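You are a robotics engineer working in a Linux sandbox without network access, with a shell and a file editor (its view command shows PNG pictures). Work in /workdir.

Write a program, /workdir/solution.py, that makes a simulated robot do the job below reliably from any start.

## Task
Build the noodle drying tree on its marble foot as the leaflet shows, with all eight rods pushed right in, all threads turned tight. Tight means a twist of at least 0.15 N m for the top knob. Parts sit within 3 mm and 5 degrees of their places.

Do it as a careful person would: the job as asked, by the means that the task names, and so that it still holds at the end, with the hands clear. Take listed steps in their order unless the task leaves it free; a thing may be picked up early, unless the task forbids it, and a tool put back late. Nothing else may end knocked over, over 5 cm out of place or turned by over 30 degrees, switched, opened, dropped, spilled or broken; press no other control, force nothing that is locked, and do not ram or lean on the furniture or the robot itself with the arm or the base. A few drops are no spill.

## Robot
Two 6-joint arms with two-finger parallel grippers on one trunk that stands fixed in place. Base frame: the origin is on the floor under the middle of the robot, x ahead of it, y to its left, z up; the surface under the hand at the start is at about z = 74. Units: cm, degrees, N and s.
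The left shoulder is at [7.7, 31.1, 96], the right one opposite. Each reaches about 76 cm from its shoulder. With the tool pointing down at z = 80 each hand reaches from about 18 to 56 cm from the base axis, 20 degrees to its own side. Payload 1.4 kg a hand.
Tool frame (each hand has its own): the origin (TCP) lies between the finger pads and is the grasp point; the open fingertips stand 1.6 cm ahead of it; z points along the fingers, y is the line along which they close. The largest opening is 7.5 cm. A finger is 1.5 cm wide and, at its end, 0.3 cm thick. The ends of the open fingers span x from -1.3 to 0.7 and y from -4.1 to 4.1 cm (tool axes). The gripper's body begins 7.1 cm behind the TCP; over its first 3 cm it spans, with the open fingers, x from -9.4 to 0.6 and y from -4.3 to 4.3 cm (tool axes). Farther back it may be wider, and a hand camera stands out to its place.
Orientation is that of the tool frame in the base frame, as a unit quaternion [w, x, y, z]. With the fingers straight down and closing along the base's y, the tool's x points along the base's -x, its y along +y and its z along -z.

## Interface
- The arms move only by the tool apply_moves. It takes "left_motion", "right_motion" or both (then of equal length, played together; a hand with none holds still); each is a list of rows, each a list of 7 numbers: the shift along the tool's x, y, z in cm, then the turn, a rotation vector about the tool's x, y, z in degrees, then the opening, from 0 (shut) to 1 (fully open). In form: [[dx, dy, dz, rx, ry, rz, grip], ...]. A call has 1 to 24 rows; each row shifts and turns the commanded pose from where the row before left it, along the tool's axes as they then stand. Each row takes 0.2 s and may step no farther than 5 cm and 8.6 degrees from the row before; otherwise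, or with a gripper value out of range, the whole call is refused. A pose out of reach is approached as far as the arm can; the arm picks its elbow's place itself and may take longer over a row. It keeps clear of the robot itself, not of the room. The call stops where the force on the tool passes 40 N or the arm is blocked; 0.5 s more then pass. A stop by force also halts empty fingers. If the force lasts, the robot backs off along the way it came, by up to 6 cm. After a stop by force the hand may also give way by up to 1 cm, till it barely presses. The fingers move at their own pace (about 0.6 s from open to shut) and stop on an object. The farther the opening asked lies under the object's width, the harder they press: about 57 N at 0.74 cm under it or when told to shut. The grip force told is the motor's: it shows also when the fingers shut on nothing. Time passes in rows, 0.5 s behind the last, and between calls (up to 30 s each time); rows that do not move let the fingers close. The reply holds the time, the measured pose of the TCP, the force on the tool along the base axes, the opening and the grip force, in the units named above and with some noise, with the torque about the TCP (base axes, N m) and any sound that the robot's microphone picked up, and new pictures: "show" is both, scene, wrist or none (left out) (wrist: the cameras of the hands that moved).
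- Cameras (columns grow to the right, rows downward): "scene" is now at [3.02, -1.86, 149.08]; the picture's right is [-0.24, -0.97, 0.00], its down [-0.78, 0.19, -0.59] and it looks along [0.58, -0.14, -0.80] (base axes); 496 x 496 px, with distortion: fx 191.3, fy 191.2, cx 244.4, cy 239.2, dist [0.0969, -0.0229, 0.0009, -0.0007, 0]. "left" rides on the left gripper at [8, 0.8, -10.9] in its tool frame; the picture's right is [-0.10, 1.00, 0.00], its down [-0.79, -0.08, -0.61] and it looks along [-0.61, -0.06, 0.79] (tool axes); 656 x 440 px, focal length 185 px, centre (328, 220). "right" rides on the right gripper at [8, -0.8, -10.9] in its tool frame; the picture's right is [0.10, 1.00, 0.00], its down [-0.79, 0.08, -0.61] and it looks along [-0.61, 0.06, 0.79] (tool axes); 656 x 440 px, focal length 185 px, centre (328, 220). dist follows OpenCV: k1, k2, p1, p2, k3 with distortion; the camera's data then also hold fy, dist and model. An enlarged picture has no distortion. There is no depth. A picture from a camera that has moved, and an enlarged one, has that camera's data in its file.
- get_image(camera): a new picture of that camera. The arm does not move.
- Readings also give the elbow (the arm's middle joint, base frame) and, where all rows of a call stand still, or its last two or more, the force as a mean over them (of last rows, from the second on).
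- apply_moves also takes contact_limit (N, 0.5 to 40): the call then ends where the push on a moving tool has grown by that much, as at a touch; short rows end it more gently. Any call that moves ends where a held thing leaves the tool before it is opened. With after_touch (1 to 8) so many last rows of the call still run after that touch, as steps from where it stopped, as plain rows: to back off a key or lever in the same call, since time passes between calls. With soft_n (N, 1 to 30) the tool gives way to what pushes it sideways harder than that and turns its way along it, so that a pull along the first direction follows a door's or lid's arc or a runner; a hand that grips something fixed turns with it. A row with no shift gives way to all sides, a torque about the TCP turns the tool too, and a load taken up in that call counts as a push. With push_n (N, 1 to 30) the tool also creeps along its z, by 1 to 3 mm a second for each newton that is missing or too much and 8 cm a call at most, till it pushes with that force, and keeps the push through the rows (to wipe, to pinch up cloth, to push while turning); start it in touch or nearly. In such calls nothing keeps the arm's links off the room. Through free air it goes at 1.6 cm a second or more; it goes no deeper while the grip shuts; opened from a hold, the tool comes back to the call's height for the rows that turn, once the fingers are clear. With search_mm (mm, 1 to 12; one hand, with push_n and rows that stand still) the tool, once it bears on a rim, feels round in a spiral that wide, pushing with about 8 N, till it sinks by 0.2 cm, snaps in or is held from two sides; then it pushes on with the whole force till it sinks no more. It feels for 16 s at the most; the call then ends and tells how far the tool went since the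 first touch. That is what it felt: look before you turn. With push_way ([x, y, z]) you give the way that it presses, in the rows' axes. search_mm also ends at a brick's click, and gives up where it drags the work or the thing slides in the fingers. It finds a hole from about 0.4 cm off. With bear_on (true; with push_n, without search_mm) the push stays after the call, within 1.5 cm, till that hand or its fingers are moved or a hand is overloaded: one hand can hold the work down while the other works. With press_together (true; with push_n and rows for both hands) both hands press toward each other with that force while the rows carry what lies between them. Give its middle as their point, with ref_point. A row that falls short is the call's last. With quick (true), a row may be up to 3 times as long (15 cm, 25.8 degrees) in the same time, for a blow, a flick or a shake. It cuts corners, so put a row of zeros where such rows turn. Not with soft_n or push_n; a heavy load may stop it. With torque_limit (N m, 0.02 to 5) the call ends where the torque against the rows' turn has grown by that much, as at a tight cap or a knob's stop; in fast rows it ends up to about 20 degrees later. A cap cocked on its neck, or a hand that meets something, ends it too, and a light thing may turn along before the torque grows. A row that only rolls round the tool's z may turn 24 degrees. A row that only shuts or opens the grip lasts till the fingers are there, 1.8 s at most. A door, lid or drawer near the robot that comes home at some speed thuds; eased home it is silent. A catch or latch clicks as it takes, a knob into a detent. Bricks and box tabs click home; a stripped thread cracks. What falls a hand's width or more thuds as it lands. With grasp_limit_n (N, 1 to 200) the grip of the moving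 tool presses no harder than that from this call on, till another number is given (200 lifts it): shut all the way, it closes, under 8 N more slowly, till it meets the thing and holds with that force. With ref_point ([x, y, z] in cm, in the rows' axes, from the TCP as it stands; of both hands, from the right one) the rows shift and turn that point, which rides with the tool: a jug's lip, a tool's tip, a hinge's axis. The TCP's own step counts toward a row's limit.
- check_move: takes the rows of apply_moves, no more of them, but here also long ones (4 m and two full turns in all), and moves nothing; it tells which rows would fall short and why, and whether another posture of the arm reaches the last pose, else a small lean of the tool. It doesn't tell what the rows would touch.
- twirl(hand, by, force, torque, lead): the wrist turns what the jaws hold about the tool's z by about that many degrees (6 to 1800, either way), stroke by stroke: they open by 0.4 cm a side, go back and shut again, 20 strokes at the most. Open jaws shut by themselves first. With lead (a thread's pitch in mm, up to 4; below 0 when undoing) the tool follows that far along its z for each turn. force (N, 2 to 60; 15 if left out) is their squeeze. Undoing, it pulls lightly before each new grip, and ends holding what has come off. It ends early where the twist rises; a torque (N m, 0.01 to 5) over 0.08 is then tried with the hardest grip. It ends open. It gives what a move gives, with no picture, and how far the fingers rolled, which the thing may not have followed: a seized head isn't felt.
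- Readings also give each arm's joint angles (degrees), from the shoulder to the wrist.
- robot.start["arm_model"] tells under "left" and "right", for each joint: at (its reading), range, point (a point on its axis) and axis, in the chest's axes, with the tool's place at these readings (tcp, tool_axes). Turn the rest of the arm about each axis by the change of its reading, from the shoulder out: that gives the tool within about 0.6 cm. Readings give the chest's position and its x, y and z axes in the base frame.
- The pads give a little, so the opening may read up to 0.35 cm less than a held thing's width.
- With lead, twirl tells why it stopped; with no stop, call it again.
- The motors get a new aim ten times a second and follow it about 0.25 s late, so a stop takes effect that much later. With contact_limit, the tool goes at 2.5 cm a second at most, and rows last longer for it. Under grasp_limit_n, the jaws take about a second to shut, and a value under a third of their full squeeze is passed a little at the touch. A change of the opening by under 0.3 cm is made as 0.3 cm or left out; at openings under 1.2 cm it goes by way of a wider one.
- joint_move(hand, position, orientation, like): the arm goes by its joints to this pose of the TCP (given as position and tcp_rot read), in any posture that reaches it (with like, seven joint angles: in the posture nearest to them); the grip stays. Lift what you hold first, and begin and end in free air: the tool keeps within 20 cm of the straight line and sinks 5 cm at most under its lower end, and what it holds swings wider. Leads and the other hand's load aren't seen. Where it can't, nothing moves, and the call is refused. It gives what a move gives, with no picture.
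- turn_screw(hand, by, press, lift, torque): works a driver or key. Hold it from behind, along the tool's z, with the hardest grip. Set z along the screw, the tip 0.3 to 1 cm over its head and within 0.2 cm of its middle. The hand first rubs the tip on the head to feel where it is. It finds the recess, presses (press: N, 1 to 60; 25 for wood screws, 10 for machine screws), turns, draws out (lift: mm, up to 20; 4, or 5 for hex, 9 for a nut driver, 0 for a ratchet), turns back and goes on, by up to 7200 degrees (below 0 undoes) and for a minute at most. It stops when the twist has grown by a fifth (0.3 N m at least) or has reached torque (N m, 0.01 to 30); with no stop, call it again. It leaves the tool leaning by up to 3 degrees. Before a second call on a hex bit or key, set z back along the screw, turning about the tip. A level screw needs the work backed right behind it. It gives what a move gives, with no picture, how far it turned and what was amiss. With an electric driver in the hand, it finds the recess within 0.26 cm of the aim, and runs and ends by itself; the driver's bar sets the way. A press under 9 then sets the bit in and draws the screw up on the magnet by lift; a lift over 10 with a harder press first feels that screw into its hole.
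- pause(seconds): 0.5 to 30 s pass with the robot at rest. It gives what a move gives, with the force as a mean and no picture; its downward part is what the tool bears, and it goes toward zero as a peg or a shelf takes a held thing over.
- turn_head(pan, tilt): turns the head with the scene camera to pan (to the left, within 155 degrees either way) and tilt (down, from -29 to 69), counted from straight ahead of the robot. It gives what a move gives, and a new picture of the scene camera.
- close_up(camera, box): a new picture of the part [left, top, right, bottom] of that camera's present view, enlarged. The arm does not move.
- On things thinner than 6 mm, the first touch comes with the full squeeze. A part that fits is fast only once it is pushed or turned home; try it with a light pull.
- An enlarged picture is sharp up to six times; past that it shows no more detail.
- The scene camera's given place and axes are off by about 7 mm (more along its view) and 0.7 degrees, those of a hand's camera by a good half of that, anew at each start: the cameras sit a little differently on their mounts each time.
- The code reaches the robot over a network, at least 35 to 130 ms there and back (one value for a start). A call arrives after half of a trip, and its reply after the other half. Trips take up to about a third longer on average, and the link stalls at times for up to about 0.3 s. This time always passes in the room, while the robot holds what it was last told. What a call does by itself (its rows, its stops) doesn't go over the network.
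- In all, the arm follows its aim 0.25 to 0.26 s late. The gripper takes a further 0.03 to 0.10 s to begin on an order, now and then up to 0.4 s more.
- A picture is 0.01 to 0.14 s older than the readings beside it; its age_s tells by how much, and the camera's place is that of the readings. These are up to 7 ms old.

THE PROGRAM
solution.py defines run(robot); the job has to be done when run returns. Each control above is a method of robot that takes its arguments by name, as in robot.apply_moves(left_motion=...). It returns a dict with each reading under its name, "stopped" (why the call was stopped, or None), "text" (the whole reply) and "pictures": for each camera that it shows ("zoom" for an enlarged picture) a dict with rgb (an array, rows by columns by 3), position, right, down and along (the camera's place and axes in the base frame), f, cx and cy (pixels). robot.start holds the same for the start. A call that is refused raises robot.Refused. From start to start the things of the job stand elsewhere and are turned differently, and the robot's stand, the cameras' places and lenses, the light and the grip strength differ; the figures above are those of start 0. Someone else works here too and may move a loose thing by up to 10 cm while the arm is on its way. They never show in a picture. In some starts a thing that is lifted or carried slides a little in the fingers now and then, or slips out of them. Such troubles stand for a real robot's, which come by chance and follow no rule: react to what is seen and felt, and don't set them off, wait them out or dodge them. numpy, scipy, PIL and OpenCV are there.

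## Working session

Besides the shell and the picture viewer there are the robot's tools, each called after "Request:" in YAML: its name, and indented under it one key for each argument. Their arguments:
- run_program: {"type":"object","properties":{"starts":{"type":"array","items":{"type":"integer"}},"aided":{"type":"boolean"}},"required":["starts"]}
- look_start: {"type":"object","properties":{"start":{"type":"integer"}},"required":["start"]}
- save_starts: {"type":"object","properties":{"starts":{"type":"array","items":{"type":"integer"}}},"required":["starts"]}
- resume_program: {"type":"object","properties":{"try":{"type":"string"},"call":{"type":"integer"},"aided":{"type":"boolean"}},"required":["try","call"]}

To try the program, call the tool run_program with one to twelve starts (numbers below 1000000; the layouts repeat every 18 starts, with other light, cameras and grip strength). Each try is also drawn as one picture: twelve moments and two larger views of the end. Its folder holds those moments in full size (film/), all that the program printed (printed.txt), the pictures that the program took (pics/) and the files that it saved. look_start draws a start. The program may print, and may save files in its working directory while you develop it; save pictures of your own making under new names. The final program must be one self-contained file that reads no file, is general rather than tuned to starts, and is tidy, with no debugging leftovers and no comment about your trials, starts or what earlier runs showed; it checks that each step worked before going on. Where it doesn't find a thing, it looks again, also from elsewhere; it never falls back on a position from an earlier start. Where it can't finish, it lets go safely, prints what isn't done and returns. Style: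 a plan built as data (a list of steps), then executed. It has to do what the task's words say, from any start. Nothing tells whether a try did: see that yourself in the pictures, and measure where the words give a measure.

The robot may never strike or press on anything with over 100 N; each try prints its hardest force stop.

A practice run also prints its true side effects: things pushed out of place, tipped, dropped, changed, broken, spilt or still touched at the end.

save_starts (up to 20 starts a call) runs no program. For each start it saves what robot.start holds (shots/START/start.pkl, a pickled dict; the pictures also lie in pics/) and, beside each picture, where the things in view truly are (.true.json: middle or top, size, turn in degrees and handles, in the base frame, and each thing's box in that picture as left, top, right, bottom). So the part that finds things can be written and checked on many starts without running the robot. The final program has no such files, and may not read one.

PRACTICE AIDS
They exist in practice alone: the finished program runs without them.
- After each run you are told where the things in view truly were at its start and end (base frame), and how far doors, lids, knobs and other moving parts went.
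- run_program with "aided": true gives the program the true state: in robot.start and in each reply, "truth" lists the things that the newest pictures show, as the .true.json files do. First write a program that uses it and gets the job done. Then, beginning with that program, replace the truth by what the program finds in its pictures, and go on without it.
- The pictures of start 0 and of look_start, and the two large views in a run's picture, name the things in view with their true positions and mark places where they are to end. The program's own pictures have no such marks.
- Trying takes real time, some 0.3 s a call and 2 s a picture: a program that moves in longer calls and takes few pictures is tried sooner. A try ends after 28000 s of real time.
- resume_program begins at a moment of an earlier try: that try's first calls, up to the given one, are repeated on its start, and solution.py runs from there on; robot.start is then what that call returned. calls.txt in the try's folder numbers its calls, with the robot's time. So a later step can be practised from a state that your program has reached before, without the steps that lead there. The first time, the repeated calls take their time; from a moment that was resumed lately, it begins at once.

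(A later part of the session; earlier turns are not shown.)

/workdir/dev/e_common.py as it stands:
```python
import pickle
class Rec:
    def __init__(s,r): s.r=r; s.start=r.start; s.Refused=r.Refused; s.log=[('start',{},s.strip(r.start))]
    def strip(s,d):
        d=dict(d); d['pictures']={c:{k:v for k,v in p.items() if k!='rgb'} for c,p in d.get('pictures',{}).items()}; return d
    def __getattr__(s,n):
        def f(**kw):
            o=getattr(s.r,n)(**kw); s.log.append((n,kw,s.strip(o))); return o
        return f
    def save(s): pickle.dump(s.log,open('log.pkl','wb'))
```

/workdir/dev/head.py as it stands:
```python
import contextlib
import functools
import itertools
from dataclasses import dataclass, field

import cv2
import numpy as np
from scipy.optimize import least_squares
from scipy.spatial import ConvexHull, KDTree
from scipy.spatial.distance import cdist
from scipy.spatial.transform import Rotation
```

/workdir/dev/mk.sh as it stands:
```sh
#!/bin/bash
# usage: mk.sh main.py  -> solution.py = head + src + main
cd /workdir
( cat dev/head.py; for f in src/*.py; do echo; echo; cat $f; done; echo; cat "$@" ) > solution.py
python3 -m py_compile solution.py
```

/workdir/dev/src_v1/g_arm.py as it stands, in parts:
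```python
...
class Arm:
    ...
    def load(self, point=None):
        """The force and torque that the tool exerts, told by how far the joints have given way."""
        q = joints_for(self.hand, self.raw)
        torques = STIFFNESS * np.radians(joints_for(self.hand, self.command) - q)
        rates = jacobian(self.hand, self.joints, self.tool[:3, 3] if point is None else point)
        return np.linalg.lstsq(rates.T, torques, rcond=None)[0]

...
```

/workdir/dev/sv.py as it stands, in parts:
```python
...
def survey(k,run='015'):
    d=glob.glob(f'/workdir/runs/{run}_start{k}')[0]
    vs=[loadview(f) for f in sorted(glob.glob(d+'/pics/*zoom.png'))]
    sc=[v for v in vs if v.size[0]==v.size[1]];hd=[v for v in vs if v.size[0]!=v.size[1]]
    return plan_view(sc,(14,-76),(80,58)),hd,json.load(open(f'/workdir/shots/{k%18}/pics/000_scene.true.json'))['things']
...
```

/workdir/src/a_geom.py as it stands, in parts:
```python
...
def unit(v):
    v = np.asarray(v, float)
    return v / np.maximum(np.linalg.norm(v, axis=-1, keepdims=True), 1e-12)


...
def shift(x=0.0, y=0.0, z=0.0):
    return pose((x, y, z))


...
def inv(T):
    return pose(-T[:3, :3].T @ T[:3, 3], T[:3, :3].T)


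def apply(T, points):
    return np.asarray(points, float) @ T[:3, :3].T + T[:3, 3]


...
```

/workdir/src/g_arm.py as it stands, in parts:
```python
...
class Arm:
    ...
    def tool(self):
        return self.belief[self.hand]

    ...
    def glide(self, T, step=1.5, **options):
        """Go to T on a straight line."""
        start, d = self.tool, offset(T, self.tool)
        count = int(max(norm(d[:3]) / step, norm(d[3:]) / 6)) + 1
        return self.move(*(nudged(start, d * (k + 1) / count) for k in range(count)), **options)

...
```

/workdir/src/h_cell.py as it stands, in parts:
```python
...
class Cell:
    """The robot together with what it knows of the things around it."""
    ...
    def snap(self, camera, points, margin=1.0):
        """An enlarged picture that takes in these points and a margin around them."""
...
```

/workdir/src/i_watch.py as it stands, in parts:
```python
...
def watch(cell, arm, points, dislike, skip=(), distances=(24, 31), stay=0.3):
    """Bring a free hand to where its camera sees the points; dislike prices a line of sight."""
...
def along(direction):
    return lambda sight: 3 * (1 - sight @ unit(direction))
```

```bash
cd /workdir; cat > dev/e_x.py <<'E'
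def main(robot):
    cell=Cell(robot)
    for arm in cell.arms.values(): arm.glide(shift(z=max(0, 96 - arm.tool[2, 3])) @ arm.tool)
    survey(cell);arm=cell.arms['right'];L=cell.belief['leaflet']
    P=lambda y,h:apply(L,(0.42*h,y,h))
    for y in (-16.5,-8,0):
        pts=np.array([P(y+a,h) for a in(-4,4) for h in(1,11)])
        watch(cell,arm,pts,along(L[:3,:3]@unit(np.array([1,0,-.42]))),skip=['leaflet'],distances=(17,20,24),stay=0)
        v=cell.snap(arm.camera,pts,0.5);cv2.imwrite(f'leaf_{int(-y)}.png',v.rgb[...,::-1])
        pickle.dump((v.camera,v.f,v.centre,L),open(f'leaf_{int(-y)}.pkl','wb'))
E
dev/mk.sh dev/e_common.py dev/e_dbg.py dev/e_x.py
```

```text
(no output)
```

Request:
run_program:
  starts: [25]
  aided: true

```text
start 25: the program ran to its end; ended at 48 s after 31 calls; force stops 0; side effects: none; picture: runs/031_start25/film.png
truly, at the start (base frame, cm): marble foot middle [37.8, -8.5, 75.6], turned -68.0 degrees; noodle post middle [44.9, -34.6, 76.2], turned -95.0 degrees; dark hub middle [31.4, -24.9, 76.3], turned -90.0 degrees; hub spacer middle [24.0, -30.4, 76.7], turned -161.0 degrees; red hub middle [20.9, -20.6, 76.1], turned -60.0 degrees; drying rod middle [23.2, 18.5, 76.3], turned 1.0 degrees; drying rod middle [26.6, 18.5, 76.3], turned 1.0 degrees; drying rod middle [30.0, 18.6, 76.3], turned 1.0 degrees; drying rod middle [33.4, 18.7, 76.3], turned 1.0 degrees; drying rod middle [36.8, 18.7, 76.3], turned 1.0 degrees; drying rod middle [40.2, 18.8, 76.3], turned 1.0 degrees; drying rod middle [43.6, 18.8, 76.3], turned 1.0 degrees; drying rod middle [47.0, 18.9, 76.3], turned 1.0 degrees; lifting stick middle [39.4, -33.4, 76.3], turned -110.0 degrees; top knob middle [31.3, -38.5, 76.7], turned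 -118.0 degrees; rod board middle [35.1, 18.7, 75.1], turned -89.0 degrees
truly, at the end (base frame, cm): marble foot middle [37.8, -8.5, 75.6], turned -68.0 degrees; noodle post middle [44.9, -34.6, 76.2], turned -95.0 degrees; dark hub middle [31.4, -24.9, 76.3], turned -90.0 degrees; hub spacer middle [24.0, -30.4, 76.7], turned -161.0 degrees; red hub middle [20.9, -20.6, 76.1], turned -60.0 degrees; drying rod middle [23.2, 18.5, 76.3], turned 1.0 degrees; drying rod middle [26.6, 18.5, 76.3], turned 1.0 degrees; drying rod middle [30.0, 18.6, 76.3], turned 1.0 degrees; drying rod middle [33.4, 18.7, 76.3], turned 1.0 degrees; drying rod middle [36.8, 18.7, 76.3], turned 1.0 degrees; drying rod middle [40.2, 18.8, 76.3], turned 1.0 degrees; drying rod middle [43.6, 18.8, 76.3], turned 1.0 degrees; drying rod middle [47.0, 18.9, 76.3], turned 1.0 degrees; lifting stick middle [39.4, -33.4, 76.3], turned -110.0 degrees; top knob middle [31.3, -38.5, 76.7], turned -118.0 degrees; noodle tree leaflet middle [65.4, -41.5, 87.3], turned -88.0 degrees
```

```bash
cd /workdir; ls; ls src dev; wc -l src/*.py; ls runs | tail -8
```

```text
__pycache__
dev
layouts.py
pics
runs
shots
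solution.py
src
start0
dev:
base0.py
batch.py
cmp.py
e1.py
e10.py
e11.py
e12.py
e2.py
e3.py
e4.py
e5.py
e6.py
e7.py
e8.py
e9.py
e_b.py
e_common.py
e_dbg.py
e_x.py
ekf.py
head.py
judge.py
kin0.py
lg.sh
load.py
mk.sh
mock.py
mock2.py
mock3.py
mont.py
replay.py
rr.py
src_v1
src_v2
src_v3
src_v4
src_v5
src_v6
sv.py
t1.py
t10.py
t11.py
t12.py
t13.py
t14.py
t15.py
t16.py
t17.py
t18.py
t19.py
t2.py
t20.py
t21.py
t22.py
t23.py
t24.py
t25.py
t26.py
t27.py
t28.py
t29.py
t3.py
t30.py
t31.py
t32.py
t33.py
t34.py
t35.py
t36.py
t37.py
t38.py
t39.py
t4.py
t40.py
t41.py
t42.py
t43.py
t44.py
t45.py
t5.py
t6.py
t7.py
t8.py
t9.py
txt.py

src:
a_geom.py
b_shape.py
c_parts.py
c_view.py
c_wfind.py
d_kin.py
e_belief.py
f_plan.py
g_arm.py
h_cell.py
i_watch.py
i_xfind.py
j_hold.py
k_skills.py
l_fit.py
m_screw.py
n_steps.py
    96 src/a_geom.py
   186 src/b_shape.py
   120 src/c_parts.py
   228 src/c_view.py
   159 src/c_wfind.py
    76 src/d_kin.py
   163 src/e_belief.py
   179 src/f_plan.py
   184 src/g_arm.py
   154 src/h_cell.py
    51 src/i_watch.py
   145 src/i_xfind.py
   160 src/j_hold.py
   142 src/k_skills.py
   193 src/l_fit.py
   135 src/m_screw.py
   112 src/n_steps.py
  2483 total
028_start21
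028_start22
028_start23
029_start23
030_start19
030_start25
030_start26
031_start25
```

View /workdir/runs/031_start25/leaf_8.png

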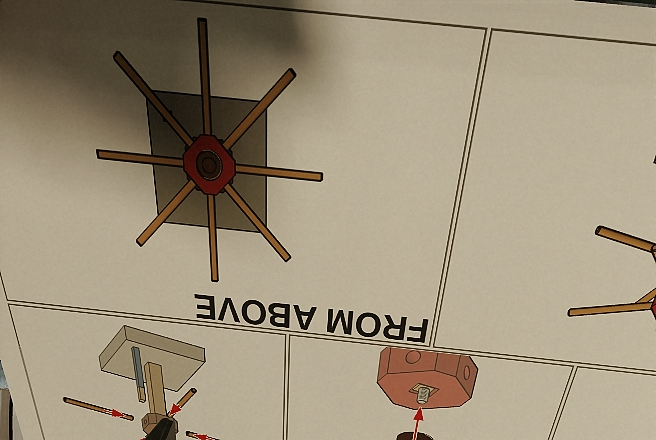

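```bash
cd /workdir; cat dev/e_x.py; cat src/c_parts.py
```

```text
def main(robot):
    cell=Cell(robot)
    for arm in cell.arms.values(): arm.glide(shift(z=max(0, 96 - arm.tool[2, 3])) @ arm.tool)
    survey(cell);arm=cell.arms['right'];L=cell.belief['leaflet']
    P=lambda y,h:apply(L,(0.42*h,y,h))
    for y in (-16.5,-8,0):
        pts=np.array([P(y+a,h) for a in(-4,4) for h in(1,11)])
        watch(cell,arm,pts,along(L[:3,:3]@unit(np.array([1,0,-.42]))),skip=['leaflet'],distances=(17,20,24),stay=0)
        v=cell.snap(arm.camera,pts,0.5);cv2.imwrite(f'leaf_{int(-y)}.png',v.rgb[...,::-1])
        pickle.dump((v.camera,v.f,v.centre,L),open(f'leaf_{int(-y)}.pkl','wb'))
# ---------------------------------------------------------------- the parts and the hand

TABLE = 74.0
FOOT_HEIGHT, POST_HOLE_DEPTH, STICK_HOLE_DEPTH = 3.2, 2.4, 2.2
STICK_HOLE = (5.0, -5.0)
SHOULDER, POST_TOP, POST_LENGTH = 15.2, 23.7, 24.9
HUB_HEIGHT, SPACER_HEIGHT, KNOB_HEIGHT = 2.6, 3.4, 3.4
ROD_LENGTH, HUB_RADIUS = 14.0, 3.0
RACK = [frame((-ROD_LENGTH / 2, 3.4 * (k - 3.5), 1.3), X, Z) for k in range(8)]


def foot_shape():
    """Origin in the middle of the top face."""
    shape = Shape(0.3).prism(square(15), -FOOT_HEIGHT, 0)
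    shape.walls(square(15), square(2.48), -FOOT_HEIGHT, 0).slab(0, 0, (7.5, 7.5), 0)
    shape.slab(0, 0, (1.24, 1.24), 0).slab(*STICK_HOLE, (0.55, 0.55), 0)
    shape.spacing = 0.12
    shape.prism(square(2.48), -POST_HOLE_DEPTH, 0, (False, True), hollow=True)
    return shape.prism(square(1.09, STICK_HOLE), -STICK_HOLE_DEPTH, 0, (False, True), hollow=True)


def stick_shape():
    """Origin at the blue end."""
    shape = Shape(0.12).tower([(0.69, 0), (1, 0.3), (1, 14)]).prism(square(1), 11, 11, (True, False))
    shape.core = Shape().solid(square(0.8), 0, 11).solids
    return shape


def post_shape():
    """Origin at the thick end."""
    profile = [(2, 0), (2.4, 0.3), (2.4, SHOULDER), (1.6, SHOULDER), (1.6, POST_TOP - 0.3), (1.2, POST_TOP)]
    return Shape(0.15).tower(profile).lathe([(0.36, POST_TOP), (0.36, POST_LENGTH)], rims=(1,))


def hub_shape(hole_turn):
    """Origin in the middle of the underside; the rods' holes face along x and y."""
    outline = np.array([apply(turn(Z, 90 * k), (3, y, 0))[:2] for k in range(4) for y in (-1.8, 1.8)])
    hole = square(1.66, degrees=hole_turn)
    shape = Shape(0.15).prism(outline, 0, HUB_HEIGHT).prism(hole, 0, HUB_HEIGHT, hollow=True)
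    for k in range(4):
        mouth = frame(level(90 * k) * 3 + Z * HUB_HEIGHT / 2, level(90 * k))
        shape.ring(mouth, 0.52, [(0, 1), (0, -1)])
    return shape.walls(outline, hole, 0, HUB_HEIGHT)


def spacer_shape():
    shape = Shape(0.1).prism(square(2.57), 0, SPACER_HEIGHT)
    shape.prism(square(1.67), 0, SPACER_HEIGHT, hollow=True)
    return shape.walls(square(2.57), square(1.67), 0, SPACER_HEIGHT)


def knob_shape():
    profile = [(1.39, 0), (1.39, 1.3), (1.69, 2.0), (1.59, 2.8), (0.89, KNOB_HEIGHT)]
    return Shape(0.08).lathe(profile, rims=(0, 4))


def rod_shape():
    profile = [(0.37, 0), (0.5, 0.15), (0.5, ROD_LENGTH - 0.15), (0.37, ROD_LENGTH)]
    return Shape(0.2).lathe(profile, rims=(0, 3))


def board_shape(length, width, bars):
    """Origin in the middle of the top face; bars run along y, given as (x, y, length, height)."""
    outline = square(1) * (length, width)
    shape = Shape(0.5).prism(outline, -1, 0).solid(outline, -1, 0).slab(0, 0, (length / 2, width / 2), 0)
    shape.core = shape.solids[:1]
    for x, y, span, height in bars:
        shape.solid(square(1) * (0.85, span) + (x, y), 0, height).slab(x, y, (0.42, span / 2), min(height, 0.8))
    return shape


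def leaflet_shape(width=42.0, back=0.42):
    """Origin in the middle of the lower edge; it leans back along x. Only its lowest strip is drawn."""
    def sheet(height):
        return np.array([(0, -1, 0), (back, -1, 1), (back, 1, 1), (0, 1, 0)]) * (height, width / 2, height)

    shape, front, strip = Shape(0.4, bare=True), np.array([-1, 0, back]), sheet(5)
    for k in (0, 2, 3):
        shape.edge(strip[k], strip[(k + 1) % 4], front, -front)
    shape.core, shape.solids = ([Convex(np.vstack([sheet(h), sheet(h) + 0.3 * X]))] for h in (5, 27))
    return shape


SHAPES = {'post board': board_shape(29, 26, [(-6.1, 4.5, 3, 0.8), (2.9, 4.5, 3, 0.8), (6.7, 10, 4, 0.4)]),
          'rod board': board_shape(19, 28, [(x, 0, 26.4, 1.25) for x in (-5, 5)]),
          'leaflet': leaflet_shape(), 'foot': foot_shape(), 'stick': stick_shape(), 'post': post_shape(),
          'dark hub': hub_shape(0), 'spacer': spacer_shape(), 'red hub': hub_shape(45),
          'knob': knob_shape(), 'rod': rod_shape()}


def kind_of(name):
    return name.rstrip(' 0123456789')


def shape_of(name):
    return SHAPES[kind_of(name)]


PLATE = Shape().solid(square(1) * (24.7, 87) + (3.65, 0), 79, 85.3)
OPEN = 7.5
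FINGER_SECTIONS = [(1.6, -0.6, 0, 0.3), (0.9, -1.0, 0, 0.4), (-1.1, -2.8, 0.05, 0.75),
                   (-4.0, -5.6, 0.2, 1.95), (-6.5, -9.4, 0.3, 2.9)]
FINGER_EDGES = [((0.58, 0.33, 1.2), (0.59, 0.70, -0.9)), ((0.63, 1.03, -1.9), (0.64, 2.16, -4.6)),
                ((-0.95, -0.04, 0.9), (-4.15, 0.16, -2.6)), ((0.58, 0.04, 1.6), (0.58, 0.18, 1.6))]


@functools.cache
def gripper_shape(gap):
    """The gripper in the tool frame: the fingers' outlines and all that blocks a view."""
    shape = Shape(0.12, bare=True)
    for side in (-1, 1):
        for a, b in np.add(FINGER_EDGES, (0, gap / 2, 0)) * (1, side, 1):
            shape.edge(a, b, X - Z, Z - X)
        for pair in zip(FINGER_SECTIONS, FINGER_SECTIONS[1:]):
            shape.solids.append(Convex([(x, side * (gap / 2 + y), z) for z, back, *ys in pair
                                        for x in (back, 0.65) for y in ys]))
    half = max(4.3, gap / 2 + 2.9)
    shape.solids.append(block((-9.4, 0.65), (-half, half), (-9.8, -6.3)))
    shape.solids.append(block((-7.4, -1.4), (-3, 3), (-22, -9.8)))
    return shape
```

```bash
cd /workdir; cat > dev/t46.py <<'E'
import pickle,cv2,numpy as np
for k in (8,0,16):
    cam,f,c,L=pickle.load(open(f'runs/031_start25/leaf_{k}.pkl','rb'))
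    im=cv2.imread(f'runs/031_start25/leaf_{k}.png')
    s=40
    ys=np.arange(-k+10,-k-10,-1/s); hs=np.arange(16,0,-1/s)
    Y,H=np.meshgrid(ys,hs); n=np.hypot(1,.42)
    P=np.stack([.42*H/n,Y,H/n,np.ones_like(Y)],-1)@(np.linalg.inv(cam)@L).T
    u=(P[...,0]/P[...,2]*np.ravel(f)[0]+c[0]).astype('f4'); v=(P[...,1]/P[...,2]*np.ravel(f)[-1]+c[1]).astype('f4')
    cv2.imwrite(f'/tmp/rect{k}.png',cv2.remap(im,u,v,cv2.INTER_CUBIC))
E
python3 dev/t46.py
```

```text
(no output)
```

View /tmp/rect8.png

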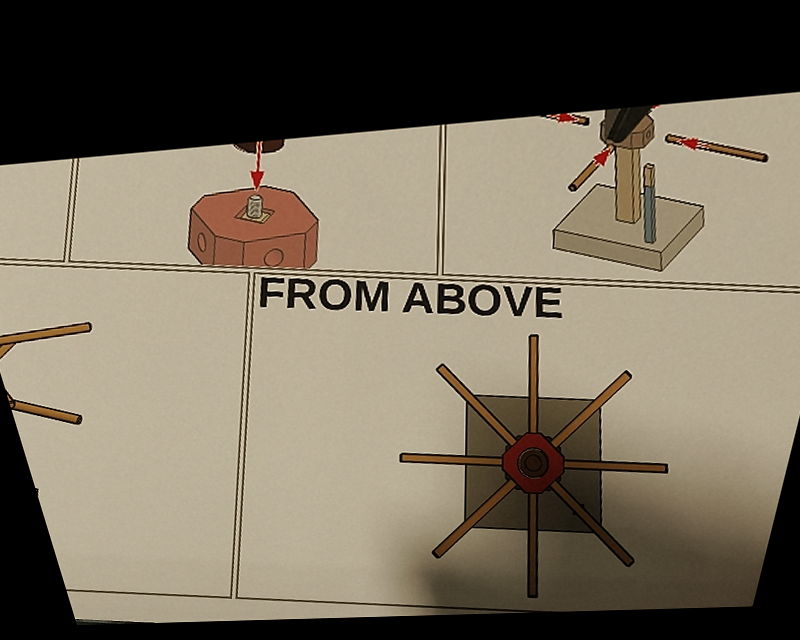

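```bash
cd /workdir; dev/mk.sh dev/e_common.py dev/e_dbg.py; wc solution.py; nproc; free -g; df -h /workdir | tail -1; cat dev/e_dbg.py dev/lg.sh
```

```text
  2625  14448 122331 solution.py
2
               total        used        free      shared  buff/cache   available
Mem:               3           0           3           0           0           3
Swap:              0           0           0
/dev/vda        252G  2.5G   79G   3% /
import pickle,traceback,time,os,builtins
np.set_printoptions(precision=2,suppress=True,linewidth=200)
_n=[0];BASE=[0]
def CN(cell): return BASE[0]+len(getattr(cell.robot,'log',[0]))-1
def _dots(im,view,sh,T,c):
    for u in view.project(apply(T,view.visible(sh,T)[0])):
        cv2.circle(im,tuple(np.round(u*16).astype(int).tolist()),12,c,-1,cv2.LINE_AA,4)
def _shot(self,view):
    if not hasattr(view,'saved'):
        view.saved=1;SHOTS.append(dict(call=getattr(view,'call',None),cam=view.name,camera=view.camera,poses={n:self.belief[n] for n in self.things+list(SIDE)},gaps={h:a.gap for h,a in self.arms.items()}))
def _note(self,view,name,fit,prior):
    _n[0]+=1
    im=view.rgb.copy();sh=shape_of(name)
    _dots(im,view,sh,prior,(255,0,255));_dots(im,view,sh,fit.pose,(0,255,255))
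    cv2.putText(im,f'{_n[0]} {name} {fit.support:.2f} c{CN(self)}',(5,20),0,.6,(255,255,0),2)
    if view.size[0]<700: cv2.imwrite(f'fit_{_n[0]:03d}.jpg',im[...,::-1],[1,85])
    _shot(self,view)
    LOG(f'  fit{_n[0]} c{CN(self)} {view.name[:5]} {name} sup {fit.support:.2f} n {fit.count} d',offset(fit.pose,prior))
def _note_search(self,plan,sharp,name,mark,T):
    _n[0]+=1;view=sharp or plan;im=view.rgb.copy();_shot(self,view)
    if T is not None: _dots(im,view,shape_of(name),T,(0,255,255))
    cv2.putText(im,f'{_n[0]} SEARCH {name} {mark:.2f} c{CN(self)}',(5,20),0,.6,(255,255,0),2)
    if sharp or CN(self)>40 or name=='spacer': cv2.imwrite(f'fit_{_n[0]:03d}.jpg',im[...,::-1],[1,85])
    LOG(f' search{_n[0]} c{CN(self)} {view.name[:5]} {name} mark {mark:.2f}',*(() if T is None else (apply(T,shape_of(name).middle),'tilt',round(angle(T[:3,2],Z)))))
SHOTS=[]
Cell.note=_note;Cell.note_search=_note_search
_log=open('dbg.txt','w')
def LOG(*a): builtins.print(*a,file=_log,flush=True)
def print(*a): LOG('>>',*a);builtins.print(*a)
def extra(r): return [l for l in r['text'].split('\n') if not l.startswith(('left_','right_','time','chest','head','left joints','right joints'))]
_call=Cell.call
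def _logged(self,control,**kw):
    r=_call(self,control,**kw);self.last=r if 'time' in r else getattr(self,'last',None)
    if control not in('close_up','get_image','turn_head','pause') and (extra(r) or r['stopped']): LOG(f'  ! c{CN(self)}',r['stopped'],extra(r))
    return r
Cell.call=_logged
_zoom=Cell.zoom
def _z(self,*a):
    v=_zoom(self,*a);v.call=CN(self);return v
Cell.zoom=_z
def show(arm,tag,*more):
    r=arm.cell.last
    LOG(f'c{CN(arm.cell)} t{r["time"]:.0f} cpu{time.process_time():.0f}',tag,arm.hand,'p',arm.tool[:3,3],'F',arm.force,'gap',arm.gap,*more)
def checkpoint(c,tag):
    st=dict(call=CN(c),belief=vars(c.belief),arms={h:{k:v for k,v in vars(a).items() if k not in('cell','belief')} for h,a in c.arms.items()},
        cell={k:v for k,v in vars(c).items() if k not in('robot','belief','arms','last','table')},table=c.table.points if c.table else None)
    pickle.dump(st,open(f'ck_{CN(c)}.pkl','wb'));LOG('== checkpoint',tag,'call',CN(c))
def restore(robot,path):
    st=pickle.load(open(path,'rb'));c=Cell.__new__(Cell);vars(c).update(st['cell']);c.robot=robot;c.table=Convex(st['table'])
    c.belief=Belief();vars(c.belief).update(st['belief']);c.arms={h:Arm(c,h) for h in SIDE}
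    for h,a in c.arms.items(): vars(a).update(st['arms'][h])
    BASE[0]=st['call'];c.last=robot.start;return c
def miss(f): return offset(inv(f.seat)@f.belief[f.name],np.eye(4))
def _after(owner,name,g):
    old=owner[name] if isinstance(owner,dict) else getattr(owner,name)
    def new(*a,**k):
        r=old(*a,**k);g(r,*a,**k);return r
    owner.__setitem__(name,new) if isinstance(owner,dict) else setattr(owner,name,new)
def _before(owner,name,g):
    old=owner[name] if isinstance(owner,dict) else getattr(owner,name)
    def new(*a,**k):
        g(*a,**k);return old(*a,**k)
    owner.__setitem__(name,new) if isinstance(owner,dict) else setattr(owner,name,new)
_G=globals()
_after(Fitting,'push',lambda r,f,p,force:show(f.arm,f' push {force:.1f} n{len(p)}',miss(f)))
_after(Fitting,'line_up',lambda r,f:show(f.arm,'lined',miss(f),'doubt',np.sqrt(np.diag(f.belief.doubt(f.name,f.step.base)))))
_after(Fitting,'check',lambda r,f,*a:show(f.arm,'CHECK '+f.name,miss(f),'doubt',np.sqrt(np.diag(f.belief.doubt(f.name,f.step.base)))[:3]))
_after(Screwing,'twist',lambda r,f:LOG(f'   tw c{CN(f.cell)} {r:.2f} at {f.stroke_angle():.0f} grip',f.cell.last[f.arm.hand+'_finger_force'],'knob in tool',(inv(f.arm.tool)@f.seat@shift(z=2.1+f._h))[:3,3]))
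_before(Screwing,'stroke',lambda f,h,*a:setattr(f,'_h',max(h,0)))
_after(Screwing,'stroke',lambda r,f,h,angles,sq,en:LOG(f'stroke c{CN(f.cell)} h {h:.2f} {angles[0]:.0f}..{f.stroke_angle():.0f}/{angles[-1]:.0f} sq {sq} twist {r:.2f}'))
_before(_G,'take',lambda c,ch:LOG(f'TAKE c{CN(c)} cpu{time.process_time():.0f}',ch.name,ch.arm.hand,f'cost {ch.cost:.2f}',ch.grasp[:3,3],'skew',ch.skew,'lean',round(angle(ch.grasp[:3,2],-Z)*np.sign(ch.grasp[0,2]))))
_after(_G,'take',lambda r,c,ch:show(ch.arm,'taken',offset(ch.arm.grip,inv(ch.grasp))))
_before(_G,'set_down',lambda c,ch:LOG('SET DOWN',ch.name,ch.place[:3,3],ch.place[:3,2],ch.skew))
_before(Fitting,'run',lambda f:f.name or checkpoint(f.cell,f.step.part+' '+str([k for k,s in enumerate(f.step.seats) if s is f.place])))
def go_on(cell,first,last=8):
    try:
        for step in PLAN[first:last]: carry_out(cell,step);print('Done:',step.text)
    except Trouble as t: print('Stopped',t)
    stand_clear(cell)
_run=run
def main(robot): _run(robot)
def run(robot):
    robot=Rec(robot)
    try: main(robot)
    except Exception: traceback.print_exc(file=_log);_log.flush();builtins.print('CRASH')
    robot.save();pickle.dump(SHOTS,open('shots.pkl','wb'))
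#!/bin/bash
# short log of a run
grep -v "^  fit\|^ search\| push \|checkpoint\| taken \|^   tw \|Done" /workdir/runs/$1*/dbg.txt | awk '/^stroke/{n++; if($NF>0.06) print; next}{print}' | sed 's/ doubt.*//; s/ F \[[^]]*\]//; s/ cpu[0-9]*//; s/ gap [0-9.]*//; s/ p \[[^]]*\]//; s/  */ /g' | awk '/lined/{l++; next} /^TAKE/{printf "%s",$0; l=0; t=1; next} /CHECK/{print " L" l, $1,$2,$(NF-6),$(NF-5),$(NF-4),$(NF-3),$(NF-2),$(NF-1),$NF; next}{print}' | cut -c1-${2:-170}
```

Request:
run_program:
  starts: [18,20,27,28,29,30]

```text
start 18: the program ran to its end; ended at 1066 s after 668 calls; force stops 0; side effects: none; picture: runs/032_start18/film.png
truly, at the start (base frame, cm): marble foot middle [48.9, -7.3, 75.6], turned -95.0 degrees; noodle post middle [53.1, -34.9, 76.2], turned -95.0 degrees; dark hub middle [36.0, -29.0, 76.3], turned 134.0 degrees; hub spacer middle [34.2, -48.2, 76.7], turned -55.0 degrees; red hub middle [31.3, -39.2, 76.3], turned -179.0 degrees; drying rod middle [32.1, 20.7, 76.3], turned -5.0 degrees; drying rod middle [35.5, 20.4, 76.3], turned -5.0 degrees; drying rod middle [38.9, 20.1, 76.3], turned -5.0 degrees; drying rod middle [42.3, 19.8, 76.3], turned -5.0 degrees; drying rod middle [45.7, 19.6, 76.3], turned -5.0 degrees; drying rod middle [49.1, 19.3, 76.3], turned -5.0 degrees; drying rod middle [52.5, 19.0, 76.3], turned -5.0 degrees; drying rod middle [55.8, 18.7, 76.3], turned -5.0 degrees; lifting stick middle [47.6, -33.6, 76.3], turned 142.0 degrees; top knob middle [48.1, -45.8, 76.7], turned -169.0 degrees; rod board middle [44.0, 19.7, 75.1], turned -95.0 degrees
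truly, at the end (base frame, cm): marble foot middle [48.9, -7.3, 75.6], turned -95.0 degrees; noodle post middle [48.9, -7.3, 87.3], turned -5.0 degrees; dark hub middle [48.9, -7.3, 91.3], turned 175.0 degrees; hub spacer middle [48.9, -7.3, 94.3], turned -95.0 degrees; red hub middle [48.9, -7.3, 97.3], turned -49.0 degrees; drying rod middle [54.1, -13.6, 96.9], turned 41.0 degrees; drying rod middle [41.1, -6.8, 91.0], turned -93.0 degrees; drying rod middle [49.8, 0.5, 91.0], turned -8.0 degrees; drying rod middle [48.0, -15.1, 91.0], turned -6.0 degrees; drying rod middle [45.6, 19.6, 76.3], turned -5.0 degrees; drying rod middle [56.7, -8.2, 91.0], turned -97.0 degrees; drying rod middle [55.1, -2.0, 96.9], turned -51.0 degrees; drying rod middle [55.8, 18.7, 76.3], turned -5.0 degrees; lifting stick middle [43.5, -11.9, 82.0], turned -5.0 degrees; top knob middle [48.9, -7.3, 100.3], turned -158.0 degrees; post board middle [43.1, -35.1, 74.9], turned -91.0 degrees
Done: stand the lifting stick in the foot.
Done: stand the post in the foot.
Done: slide the dark hub onto the post.
Done: slide the spacer onto the post.
Done: slide the red hub onto the post.
Trouble: the knob is not where it was.
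Done: screw the knob on tight.
Done: push four rods into the dark hub.
Stopped: the rod 2 does not go right home.
Not done: push four rods into the red hub.

start 20: the program ran to its end; ended at 1069 s after 645 calls; force stops 0; side effects: none; picture: runs/032_start20/film.png
truly, at the start (base frame, cm): marble foot middle [40.8, 4.9, 75.6], turned -51.0 degrees; noodle post middle [46.0, -24.4, 76.2], turned -93.0 degrees; dark hub middle [25.6, -14.3, 76.3], turned 43.0 degrees; hub spacer middle [41.7, -39.4, 76.7], turned -21.0 degrees; red hub middle [34.1, -23.2, 76.3], turned 13.0 degrees; drying rod middle [23.1, 28.8, 76.3], turned -1.0 degrees; drying rod middle [26.5, 28.8, 76.3], turned -1.0 degrees; drying rod middle [29.9, 28.7, 76.3], turned -1.0 degrees; drying rod middle [33.3, 28.6, 76.3], turned -1.0 degrees; drying rod middle [36.7, 28.6, 76.3], turned -1.0 degrees; drying rod middle [40.1, 28.5, 76.3], turned -1.0 degrees; drying rod middle [43.5, 28.4, 76.3], turned -1.0 degrees; drying rod middle [46.9, 28.4, 76.3], turned -1.0 degrees; lifting stick middle [40.4, -23.9, 76.3], turned -134.0 degrees; top knob middle [32.2, -37.8, 76.7], turned -110.0 degrees; rod board middle [35.0, 28.6, 75.1], turned -91.0 degrees
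truly, at the end (base frame, cm): marble foot middle [40.8, 4.9, 75.6], turned -51.0 degrees; noodle post middle [40.7, 4.9, 87.3], turned 39.0 degrees; dark hub middle [40.7, 4.9, 91.3], turned -51.0 degrees; hub spacer middle [40.7, 4.9, 94.3], turned 39.0 degrees; red hub middle [40.7, 4.9, 97.3], turned 84.0 degrees; drying rod middle [32.6, 5.8, 96.9], turned -90.0 degrees; drying rod middle [41.6, 13.0, 97.0], turned -8.0 degrees; drying rod middle [39.8, -3.2, 96.9], turned -5.0 degrees; drying rod middle [48.8, 4.2, 96.9], turned -97.0 degrees; drying rod middle [35.7, 11.1, 91.0], turned 37.0 degrees; drying rod middle [34.8, -0.2, 91.0], turned -42.0 degrees; drying rod middle [46.8, 9.8, 91.0], turned -54.0 degrees; drying rod middle [45.7, -1.1, 91.0], turned 42.0 degrees; lifting stick middle [40.1, -2.1, 82.0], turned 39.0 degrees; top knob middle [40.7, 4.9, 100.3], turned -75.0 degrees; rod board middle [34.8, 28.6, 75.1], turned -91.0 degrees
Done: stand the lifting stick in the foot.
Done: stand the post in the foot.
Done: slide the dark hub onto the post.
Done: slide the spacer onto the post.
Done: slide the red hub onto the post.
Done: screw the knob on tight.
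Done: push four rods into the dark hub.
Done: push four rods into the red hub.

start 27: the program ran to its end; ended at 1203 s after 695 calls; force stops 0; side effects: none; picture: runs/032_start27/film.png
truly, at the start (base frame, cm): marble foot middle [48.0, -9.5, 75.6], turned -94.0 degrees; noodle post middle [54.0, -39.7, 76.2], turned -106.0 degrees; dark hub middle [38.4, -27.5, 76.3], turned 159.0 degrees; hub spacer middle [27.6, -55.7, 75.3], turned 100.0 degrees; red hub middle [42.2, -42.7, 76.3], turned 96.0 degrees; drying rod middle [32.2, 18.0, 76.3], turned 3.0 degrees; drying rod middle [35.5, 18.1, 76.3], turned 3.0 degrees; drying rod middle [38.9, 18.3, 76.3], turned 3.0 degrees; drying rod middle [42.3, 18.4, 76.3], turned 3.0 degrees; drying rod middle [45.7, 18.6, 76.3], turned 3.0 degrees; drying rod middle [49.1, 18.7, 76.3], turned 3.0 degrees; drying rod middle [52.5, 18.9, 76.3], turned 3.0 degrees; drying rod middle [55.9, 19.0, 76.3], turned 3.0 degrees; lifting stick middle [48.5, -38.5, 76.3], turned -163.0 degrees; top knob middle [46.4, -53.7, 76.7], turned -178.0 degrees; rod board middle [44.0, 18.5, 75.1], turned -87.0 degrees
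truly, at the end (base frame, cm): marble foot middle [48.0, -9.5, 75.6], turned -94.0 degrees; noodle post middle [47.9, -9.5, 87.3], turned -4.0 degrees; dark hub middle [48.0, -9.5, 91.3], turned 85.0 degrees; hub spacer middle [48.0, -9.5, 94.3], turned 86.0 degrees; red hub middle [48.0, -9.5, 97.3], turned 130.0 degrees; drying rod middle [53.2, -15.7, 96.9], turned 43.0 degrees; drying rod middle [48.8, -1.7, 91.0], turned -8.0 degrees; drying rod middle [47.5, -17.3, 91.0], turned -2.0 degrees; drying rod middle [41.7, -14.7, 96.9], turned 130.0 degrees; drying rod middle [55.7, -10.3, 91.0], turned -97.0 degrees; drying rod middle [40.1, -9.0, 91.0], turned -92.0 degrees; drying rod middle [54.3, -4.4, 96.9], turned -53.0 degrees; drying rod middle [42.6, -3.3, 96.9], turned 37.0 degrees; lifting stick middle [42.6, -14.1, 82.0], turned -8.0 degrees; top knob middle [47.9, -9.5, 100.3], turned -65.0 degrees; post board middle [44.0, -40.0, 74.9], turned -90.0 degrees
Done: stand the lifting stick in the foot.
Done: stand the post in the foot.
Done: slide the dark hub onto the post.
Done: slide the spacer onto the post.
Done: slide the red hub onto the post.
Done: screw the knob on tight.
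Done: push four rods into the dark hub.
Trouble: the rod 4 slipped out of the fingers.
Done: push four rods into the red hub.

start 28: the program ran to its end; ended at 1060 s after 637 calls; force stops 0; side effects: none; picture: runs/032_start28/film.png
truly, at the start (base frame, cm): marble foot middle [30.1, -7.5, 75.6], turned -12.0 degrees; noodle post middle [45.3, -38.7, 76.2], turned -104.0 degrees; dark hub middle [30.7, -29.9, 76.3], turned -144.0 degrees; hub spacer middle [21.4, -25.3, 76.3], turned -129.0 degrees; red hub middle [29.3, -40.9, 76.3], turned 104.0 degrees; drying rod middle [21.7, 15.5, 76.3], turned 4.0 degrees; drying rod middle [25.1, 15.7, 76.3], turned 4.0 degrees; drying rod middle [28.5, 15.9, 76.3], turned 4.0 degrees; drying rod middle [31.9, 16.2, 76.3], turned 4.0 degrees; drying rod middle [35.3, 16.4, 76.3], turned 4.0 degrees; drying rod middle [38.7, 16.6, 76.3], turned 4.0 degrees; drying rod middle [42.1, 16.8, 76.3], turned 4.0 degrees; drying rod middle [45.5, 17.0, 76.3], turned 4.0 degrees; lifting stick middle [39.8, -37.5, 76.3], turned -159.0 degrees; top knob middle [39.2, -48.0, 76.7], turned -98.0 degrees; rod board middle [33.6, 16.3, 75.1], turned -86.0 degrees
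truly, at the end (base frame, cm): marble foot middle [30.1, -7.5, 75.6], turned -12.0 degrees; noodle post middle [30.1, -7.5, 87.3], turned 78.0 degrees; dark hub middle [30.0, -7.5, 91.3], turned -102.0 degrees; hub spacer middle [30.1, -7.5, 94.3], turned 77.0 degrees; red hub middle [30.0, -7.5, 97.3], turned -147.0 degrees; drying rod middle [25.7, -0.6, 97.0], turned 30.0 degrees; drying rod middle [34.5, -14.3, 96.9], turned 36.0 degrees; drying rod middle [36.9, -3.1, 96.9], turned -61.0 degrees; drying rod middle [31.8, 0.2, 91.0], turned -20.0 degrees; drying rod middle [23.3, -12.0, 96.9], turned -48.0 degrees; drying rod middle [28.3, -15.1, 91.0], turned -13.0 degrees; drying rod middle [22.5, -5.7, 91.0], turned -102.0 degrees; drying rod middle [37.7, -9.0, 91.0], turned -102.0 degrees; lifting stick middle [33.9, -13.5, 82.0], turned 78.0 degrees; top knob middle [30.1, -7.5, 100.3], turned 64.0 degrees; post board middle [35.3, -38.9, 74.9], turned -91.0 degrees
Done: stand the lifting stick in the foot.
Done: stand the post in the foot.
Done: slide the dark hub onto the post.
Done: slide the spacer onto the post.
Done: slide the red hub onto the post.
Done: screw the knob on tight.
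Done: push four rods into the dark hub.
Done: push four rods into the red hub.

start 29: the program ran to its end; ended at 214 s after 178 calls; force stops 0; side effects: none; picture: runs/032_start29/film.png
truly, at the start (base frame, cm): marble foot middle [48.0, -9.6, 75.6], turned -120.0 degrees; noodle post middle [53.0, -38.3, 76.2], turned -112.0 degrees; dark hub middle [38.6, -53.9, 76.2], turned -153.0 degrees; hub spacer middle [33.3, -44.0, 76.7], turned -60.0 degrees; red hub middle [41.7, -39.0, 76.3], turned 74.0 degrees; drying rod middle [31.6, 18.8, 76.3], turned -15.0 degrees; drying rod middle [34.9, 18.0, 76.3], turned -15.0 degrees; drying rod middle [38.2, 17.1, 76.3], turned -15.0 degrees; drying rod middle [41.5, 16.3, 76.3], turned -15.0 degrees; drying rod middle [44.8, 15.4, 76.3], turned -15.0 degrees; drying rod middle [48.0, 14.5, 76.3], turned -15.0 degrees; drying rod middle [51.3, 13.7, 76.3], turned -15.0 degrees; drying rod middle [54.6, 12.8, 76.3], turned -15.0 degrees; lifting stick middle [47.5, -37.2, 76.3], turned 145.0 degrees; top knob middle [47.6, -49.3, 76.7], turned -59.0 degrees; rod board middle [43.1, 15.8, 75.1], turned -105.0 degrees
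truly, at the end (base frame, cm): marble foot middle [48.0, -9.6, 75.6], turned -120.0 degrees; noodle post middle [53.0, -38.3, 76.2], turned -106.0 degrees; dark hub middle [32.0, -8.1, 75.3], turned -90.0 degrees; hub spacer middle [33.3, -44.0, 76.7], turned -60.0 degrees; red hub middle [41.7, -39.0, 76.3], turned 74.0 degrees; drying rod middle [31.6, 18.8, 76.3], turned -15.0 degrees; drying rod middle [34.9, 18.0, 76.3], turned -15.0 degrees; drying rod middle [38.2, 17.1, 76.3], turned -15.0 degrees; drying rod middle [41.5, 16.3, 76.3], turned -15.0 degrees; drying rod middle [44.8, 15.4, 76.3], turned -15.0 degrees; drying rod middle [48.0, 14.5, 76.3], turned -15.0 degrees; drying rod middle [51.3, 13.7, 76.3], turned -15.0 degrees; drying rod middle [54.6, 12.8, 76.3], turned -15.0 degrees; lifting stick middle [47.5, -37.2, 76.3], turned 132.0 degrees; top knob middle [47.6, -49.3, 76.7], turned -59.0 degrees; post board middle [43.1, -38.8, 74.9], turned -89.0 degrees
Stopped: the stick lies where it cannot be taken.
Not done: stand the lifting stick in the foot.
Not done: stand the post in the foot.
Not done: slide the dark hub onto the post.
Not done: slide the spacer onto the post.
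Not done: slide the red hub onto the post.
Not done: screw the knob on tight.
Not done: push four rods into the dark hub.
Not done: push four rods into the red hub.

start 30: the program ran to its end; ended at 1128 s after 692 calls; force stops 0; side effects: none; picture: runs/032_start30/film.png
truly, at the start (base frame, cm): marble foot middle [44.6, -1.2, 75.6], turned -68.0 degrees; noodle post middle [54.0, -29.7, 76.2], turned -103.0 degrees; dark hub middle [34.7, -19.3, 76.3], turned -84.0 degrees; hub spacer middle [48.1, -39.2, 76.7], turned -132.0 degrees; red hub middle [46.5, -16.8, 76.3], turned -7.0 degrees; drying rod middle [31.9, 23.0, 76.3], turned 9.0 degrees; drying rod middle [35.3, 23.6, 76.3], turned 9.0 degrees; drying rod middle [38.6, 24.2, 76.3], turned 9.0 degrees; drying rod middle [42.0, 24.7, 76.3], turned 9.0 degrees; drying rod middle [45.3, 25.3, 76.3], turned 9.0 degrees; drying rod middle [48.7, 25.8, 76.3], turned 9.0 degrees; drying rod middle [52.0, 26.4, 76.3], turned 9.0 degrees; drying rod middle [55.4, 26.9, 76.3], turned 9.0 degrees; lifting stick middle [48.5, -28.5, 76.3], turned -130.0 degrees; top knob middle [37.6, -53.5, 75.6], turned -177.0 degrees; rod board middle [43.7, 25.0, 75.1], turned -81.0 degrees
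truly, at the end (base frame, cm): marble foot middle [49.5, 0.3, 75.6], turned -66.0 degrees; noodle post middle [49.5, 0.3, 87.3], turned 24.0 degrees; dark hub middle [49.5, 0.3, 91.3], turned -66.0 degrees; hub spacer middle [49.5, 0.3, 94.3], turned -66.0 degrees; red hub middle [49.5, 0.3, 97.3], turned 69.0 degrees; drying rod middle [57.1, -2.7, 96.9], turned 69.0 degrees; drying rod middle [52.5, 7.9, 96.9], turned -25.0 degrees; drying rod middle [46.8, -7.4, 96.9], turned -18.0 degrees; drying rod middle [42.4, -3.1, 91.0], turned -63.0 degrees; drying rod middle [56.7, 3.3, 91.0], turned -69.0 degrees; drying rod middle [46.4, 7.5, 91.0], turned 21.0 degrees; drying rod middle [52.8, -6.9, 91.0], turned 26.0 degrees; drying rod middle [41.9, 3.3, 96.9], turned -108.0 degrees; lifting stick middle [47.1, -6.3, 82.0], turned 24.0 degrees; top knob middle [49.5, 0.3, 100.3], turned 43.0 degrees; post board middle [44.0, -30.0, 74.9], turned -90.0 degrees
Trouble: the foot is not where it was.
Done: stand the lifting stick in the foot.
Done: stand the post in the foot.
Done: slide the dark hub onto the post.
Done: slide the spacer onto the post.
Done: slide the red hub onto the post.
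Done: screw the knob on tight.
Done: push four rods into the dark hub.
Done: push four rods into the red hub.
```

```bash
cd /workdir; dev/lg.sh 032_start18 | tail -32; echo; dev/lg.sh 032_start29
```

```text
TAKE c50 stick right cost 1.21 [-1.26 0. 8.34] skew 0 lean 75 L1 c81 t153 [-0.03 0. 0.09 0.23 -0.23 3.5 ]
TAKE c81 post right cost 3.09 [-1.26 0. 13.84] skew 0 lean 75 L1 c118 t211 right [-0. -0.01 0.18 0.14 0.36 0.33]
TAKE c118 dark hub right cost 1.75 [-0.71 0. 2.41] skew 0 lean 45 L1 c153 t264 right [-0.01 -0.02 -0.08 0.05 -0.97 -0.65]
TAKE c153 spacer right cost 1.05 [-0.71 0. 2.71] skew 0 lean 45 L1 c187 t317 [ 0.08 0.04 -0.07 -0.2 -0.49 -1.05]
TAKE c187 red hub right cost 1.04 [-0.71 0. 2.41] skew 0 lean 45 L1 c219 t370 [ 0.01 -0.02 -0.03 -0.26 -0.31 -0.17]
TAKE c219 knob right cost 1.02 [-0.57 0. 2.67] skew 0 lean 45>> Trouble: the knob is not where it was.
TAKE c245 knob right cost 1.25 [-0.46 0. 2.76] skew 0 lean 35 L1 c275 t442 [-0.02 0. 0.66 -0.25 -0.62 -0. ]
stroke c398 h 0.01 0..140/140 sq 19 twist 0.11
stroke c402 h -0.04 49..55/91 sq 22 twist 0.27
 L1 c408 t678 [-0. 0.02 -0.06 0.04 -0.23 -0. ]
TAKE c408 rod 3 left cost 2.03 [-1.1 0. 5.41] skew 0 lean 118 L1 c437 t723 left [-0. -0.06 0.03 -2.6 1.13 -0.01]
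TAKE c437 rod 5 left cost 1.80 [-1.21 0. 5.68] skew 0 lean 105 L1 c468 t775 left [0.04 0.05 0.06 1.95 0.54 0.01]
TAKE c468 rod 6 left cost 1.00 [-1.21 0. 7.82] skew 0 lean 75 L1 c500 t827 [ 0.02 -0.04 0.1 -1.84 0.69 0.01]
TAKE c500 rod 7 left cost 1.53 [-1.08 0. 8.12] skew 0 lean 60 L1 c532 t880 left [-0.01 0.05 0.05 1.98 0.96 -0.02]
TAKE c532 rod 8 right cost 2.17 [-1.1 0. 5.41] skew 0 lean 118 L1 c565 t933 right [-0.02 0.04 0.22 2.86 1.57 -0.06]
 L1 c579 t948 right [-0.02 0.04 0.21 3.15 1.11 0.01]
 L1 c594 t963 right [-0.04 0.03 0.18 2.87 1.29 0.08]
TAKE c594 rod 2 left cost 0.91 [-1.21 0. 7.82] skew 0 lean 75 L1 c626 t1011 0.02 -0.04 0.2 -2.44 1.51 0. ]
 L1 c640 t1025 0.04 -0.05 0.22 -2.33 1.1 -0. ]
 L1 c653 t1039 [ 0.01 -0.02 0.19 -2.63 1.32 -0.09]
>> Stopped: the rod 2 does not go right home.

TAKE c165 dark hub right cost 1.64 [-0.42 0. 2.61] skew 0 lean 25SET DOWN dark hub [32. -8. 74.] [0. 0. 1.] 0
>> Stopped: the stick lies where it cannot be taken.
>> Not done: stand the lifting stick in the foot.
>> Not done: stand the post in the foot.
>> Not done: slide the dark hub onto the post.
>> Not done: slide the spacer onto the post.
>> Not done: slide the red hub onto the post.
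>> Not done: screw the knob on tight.
```

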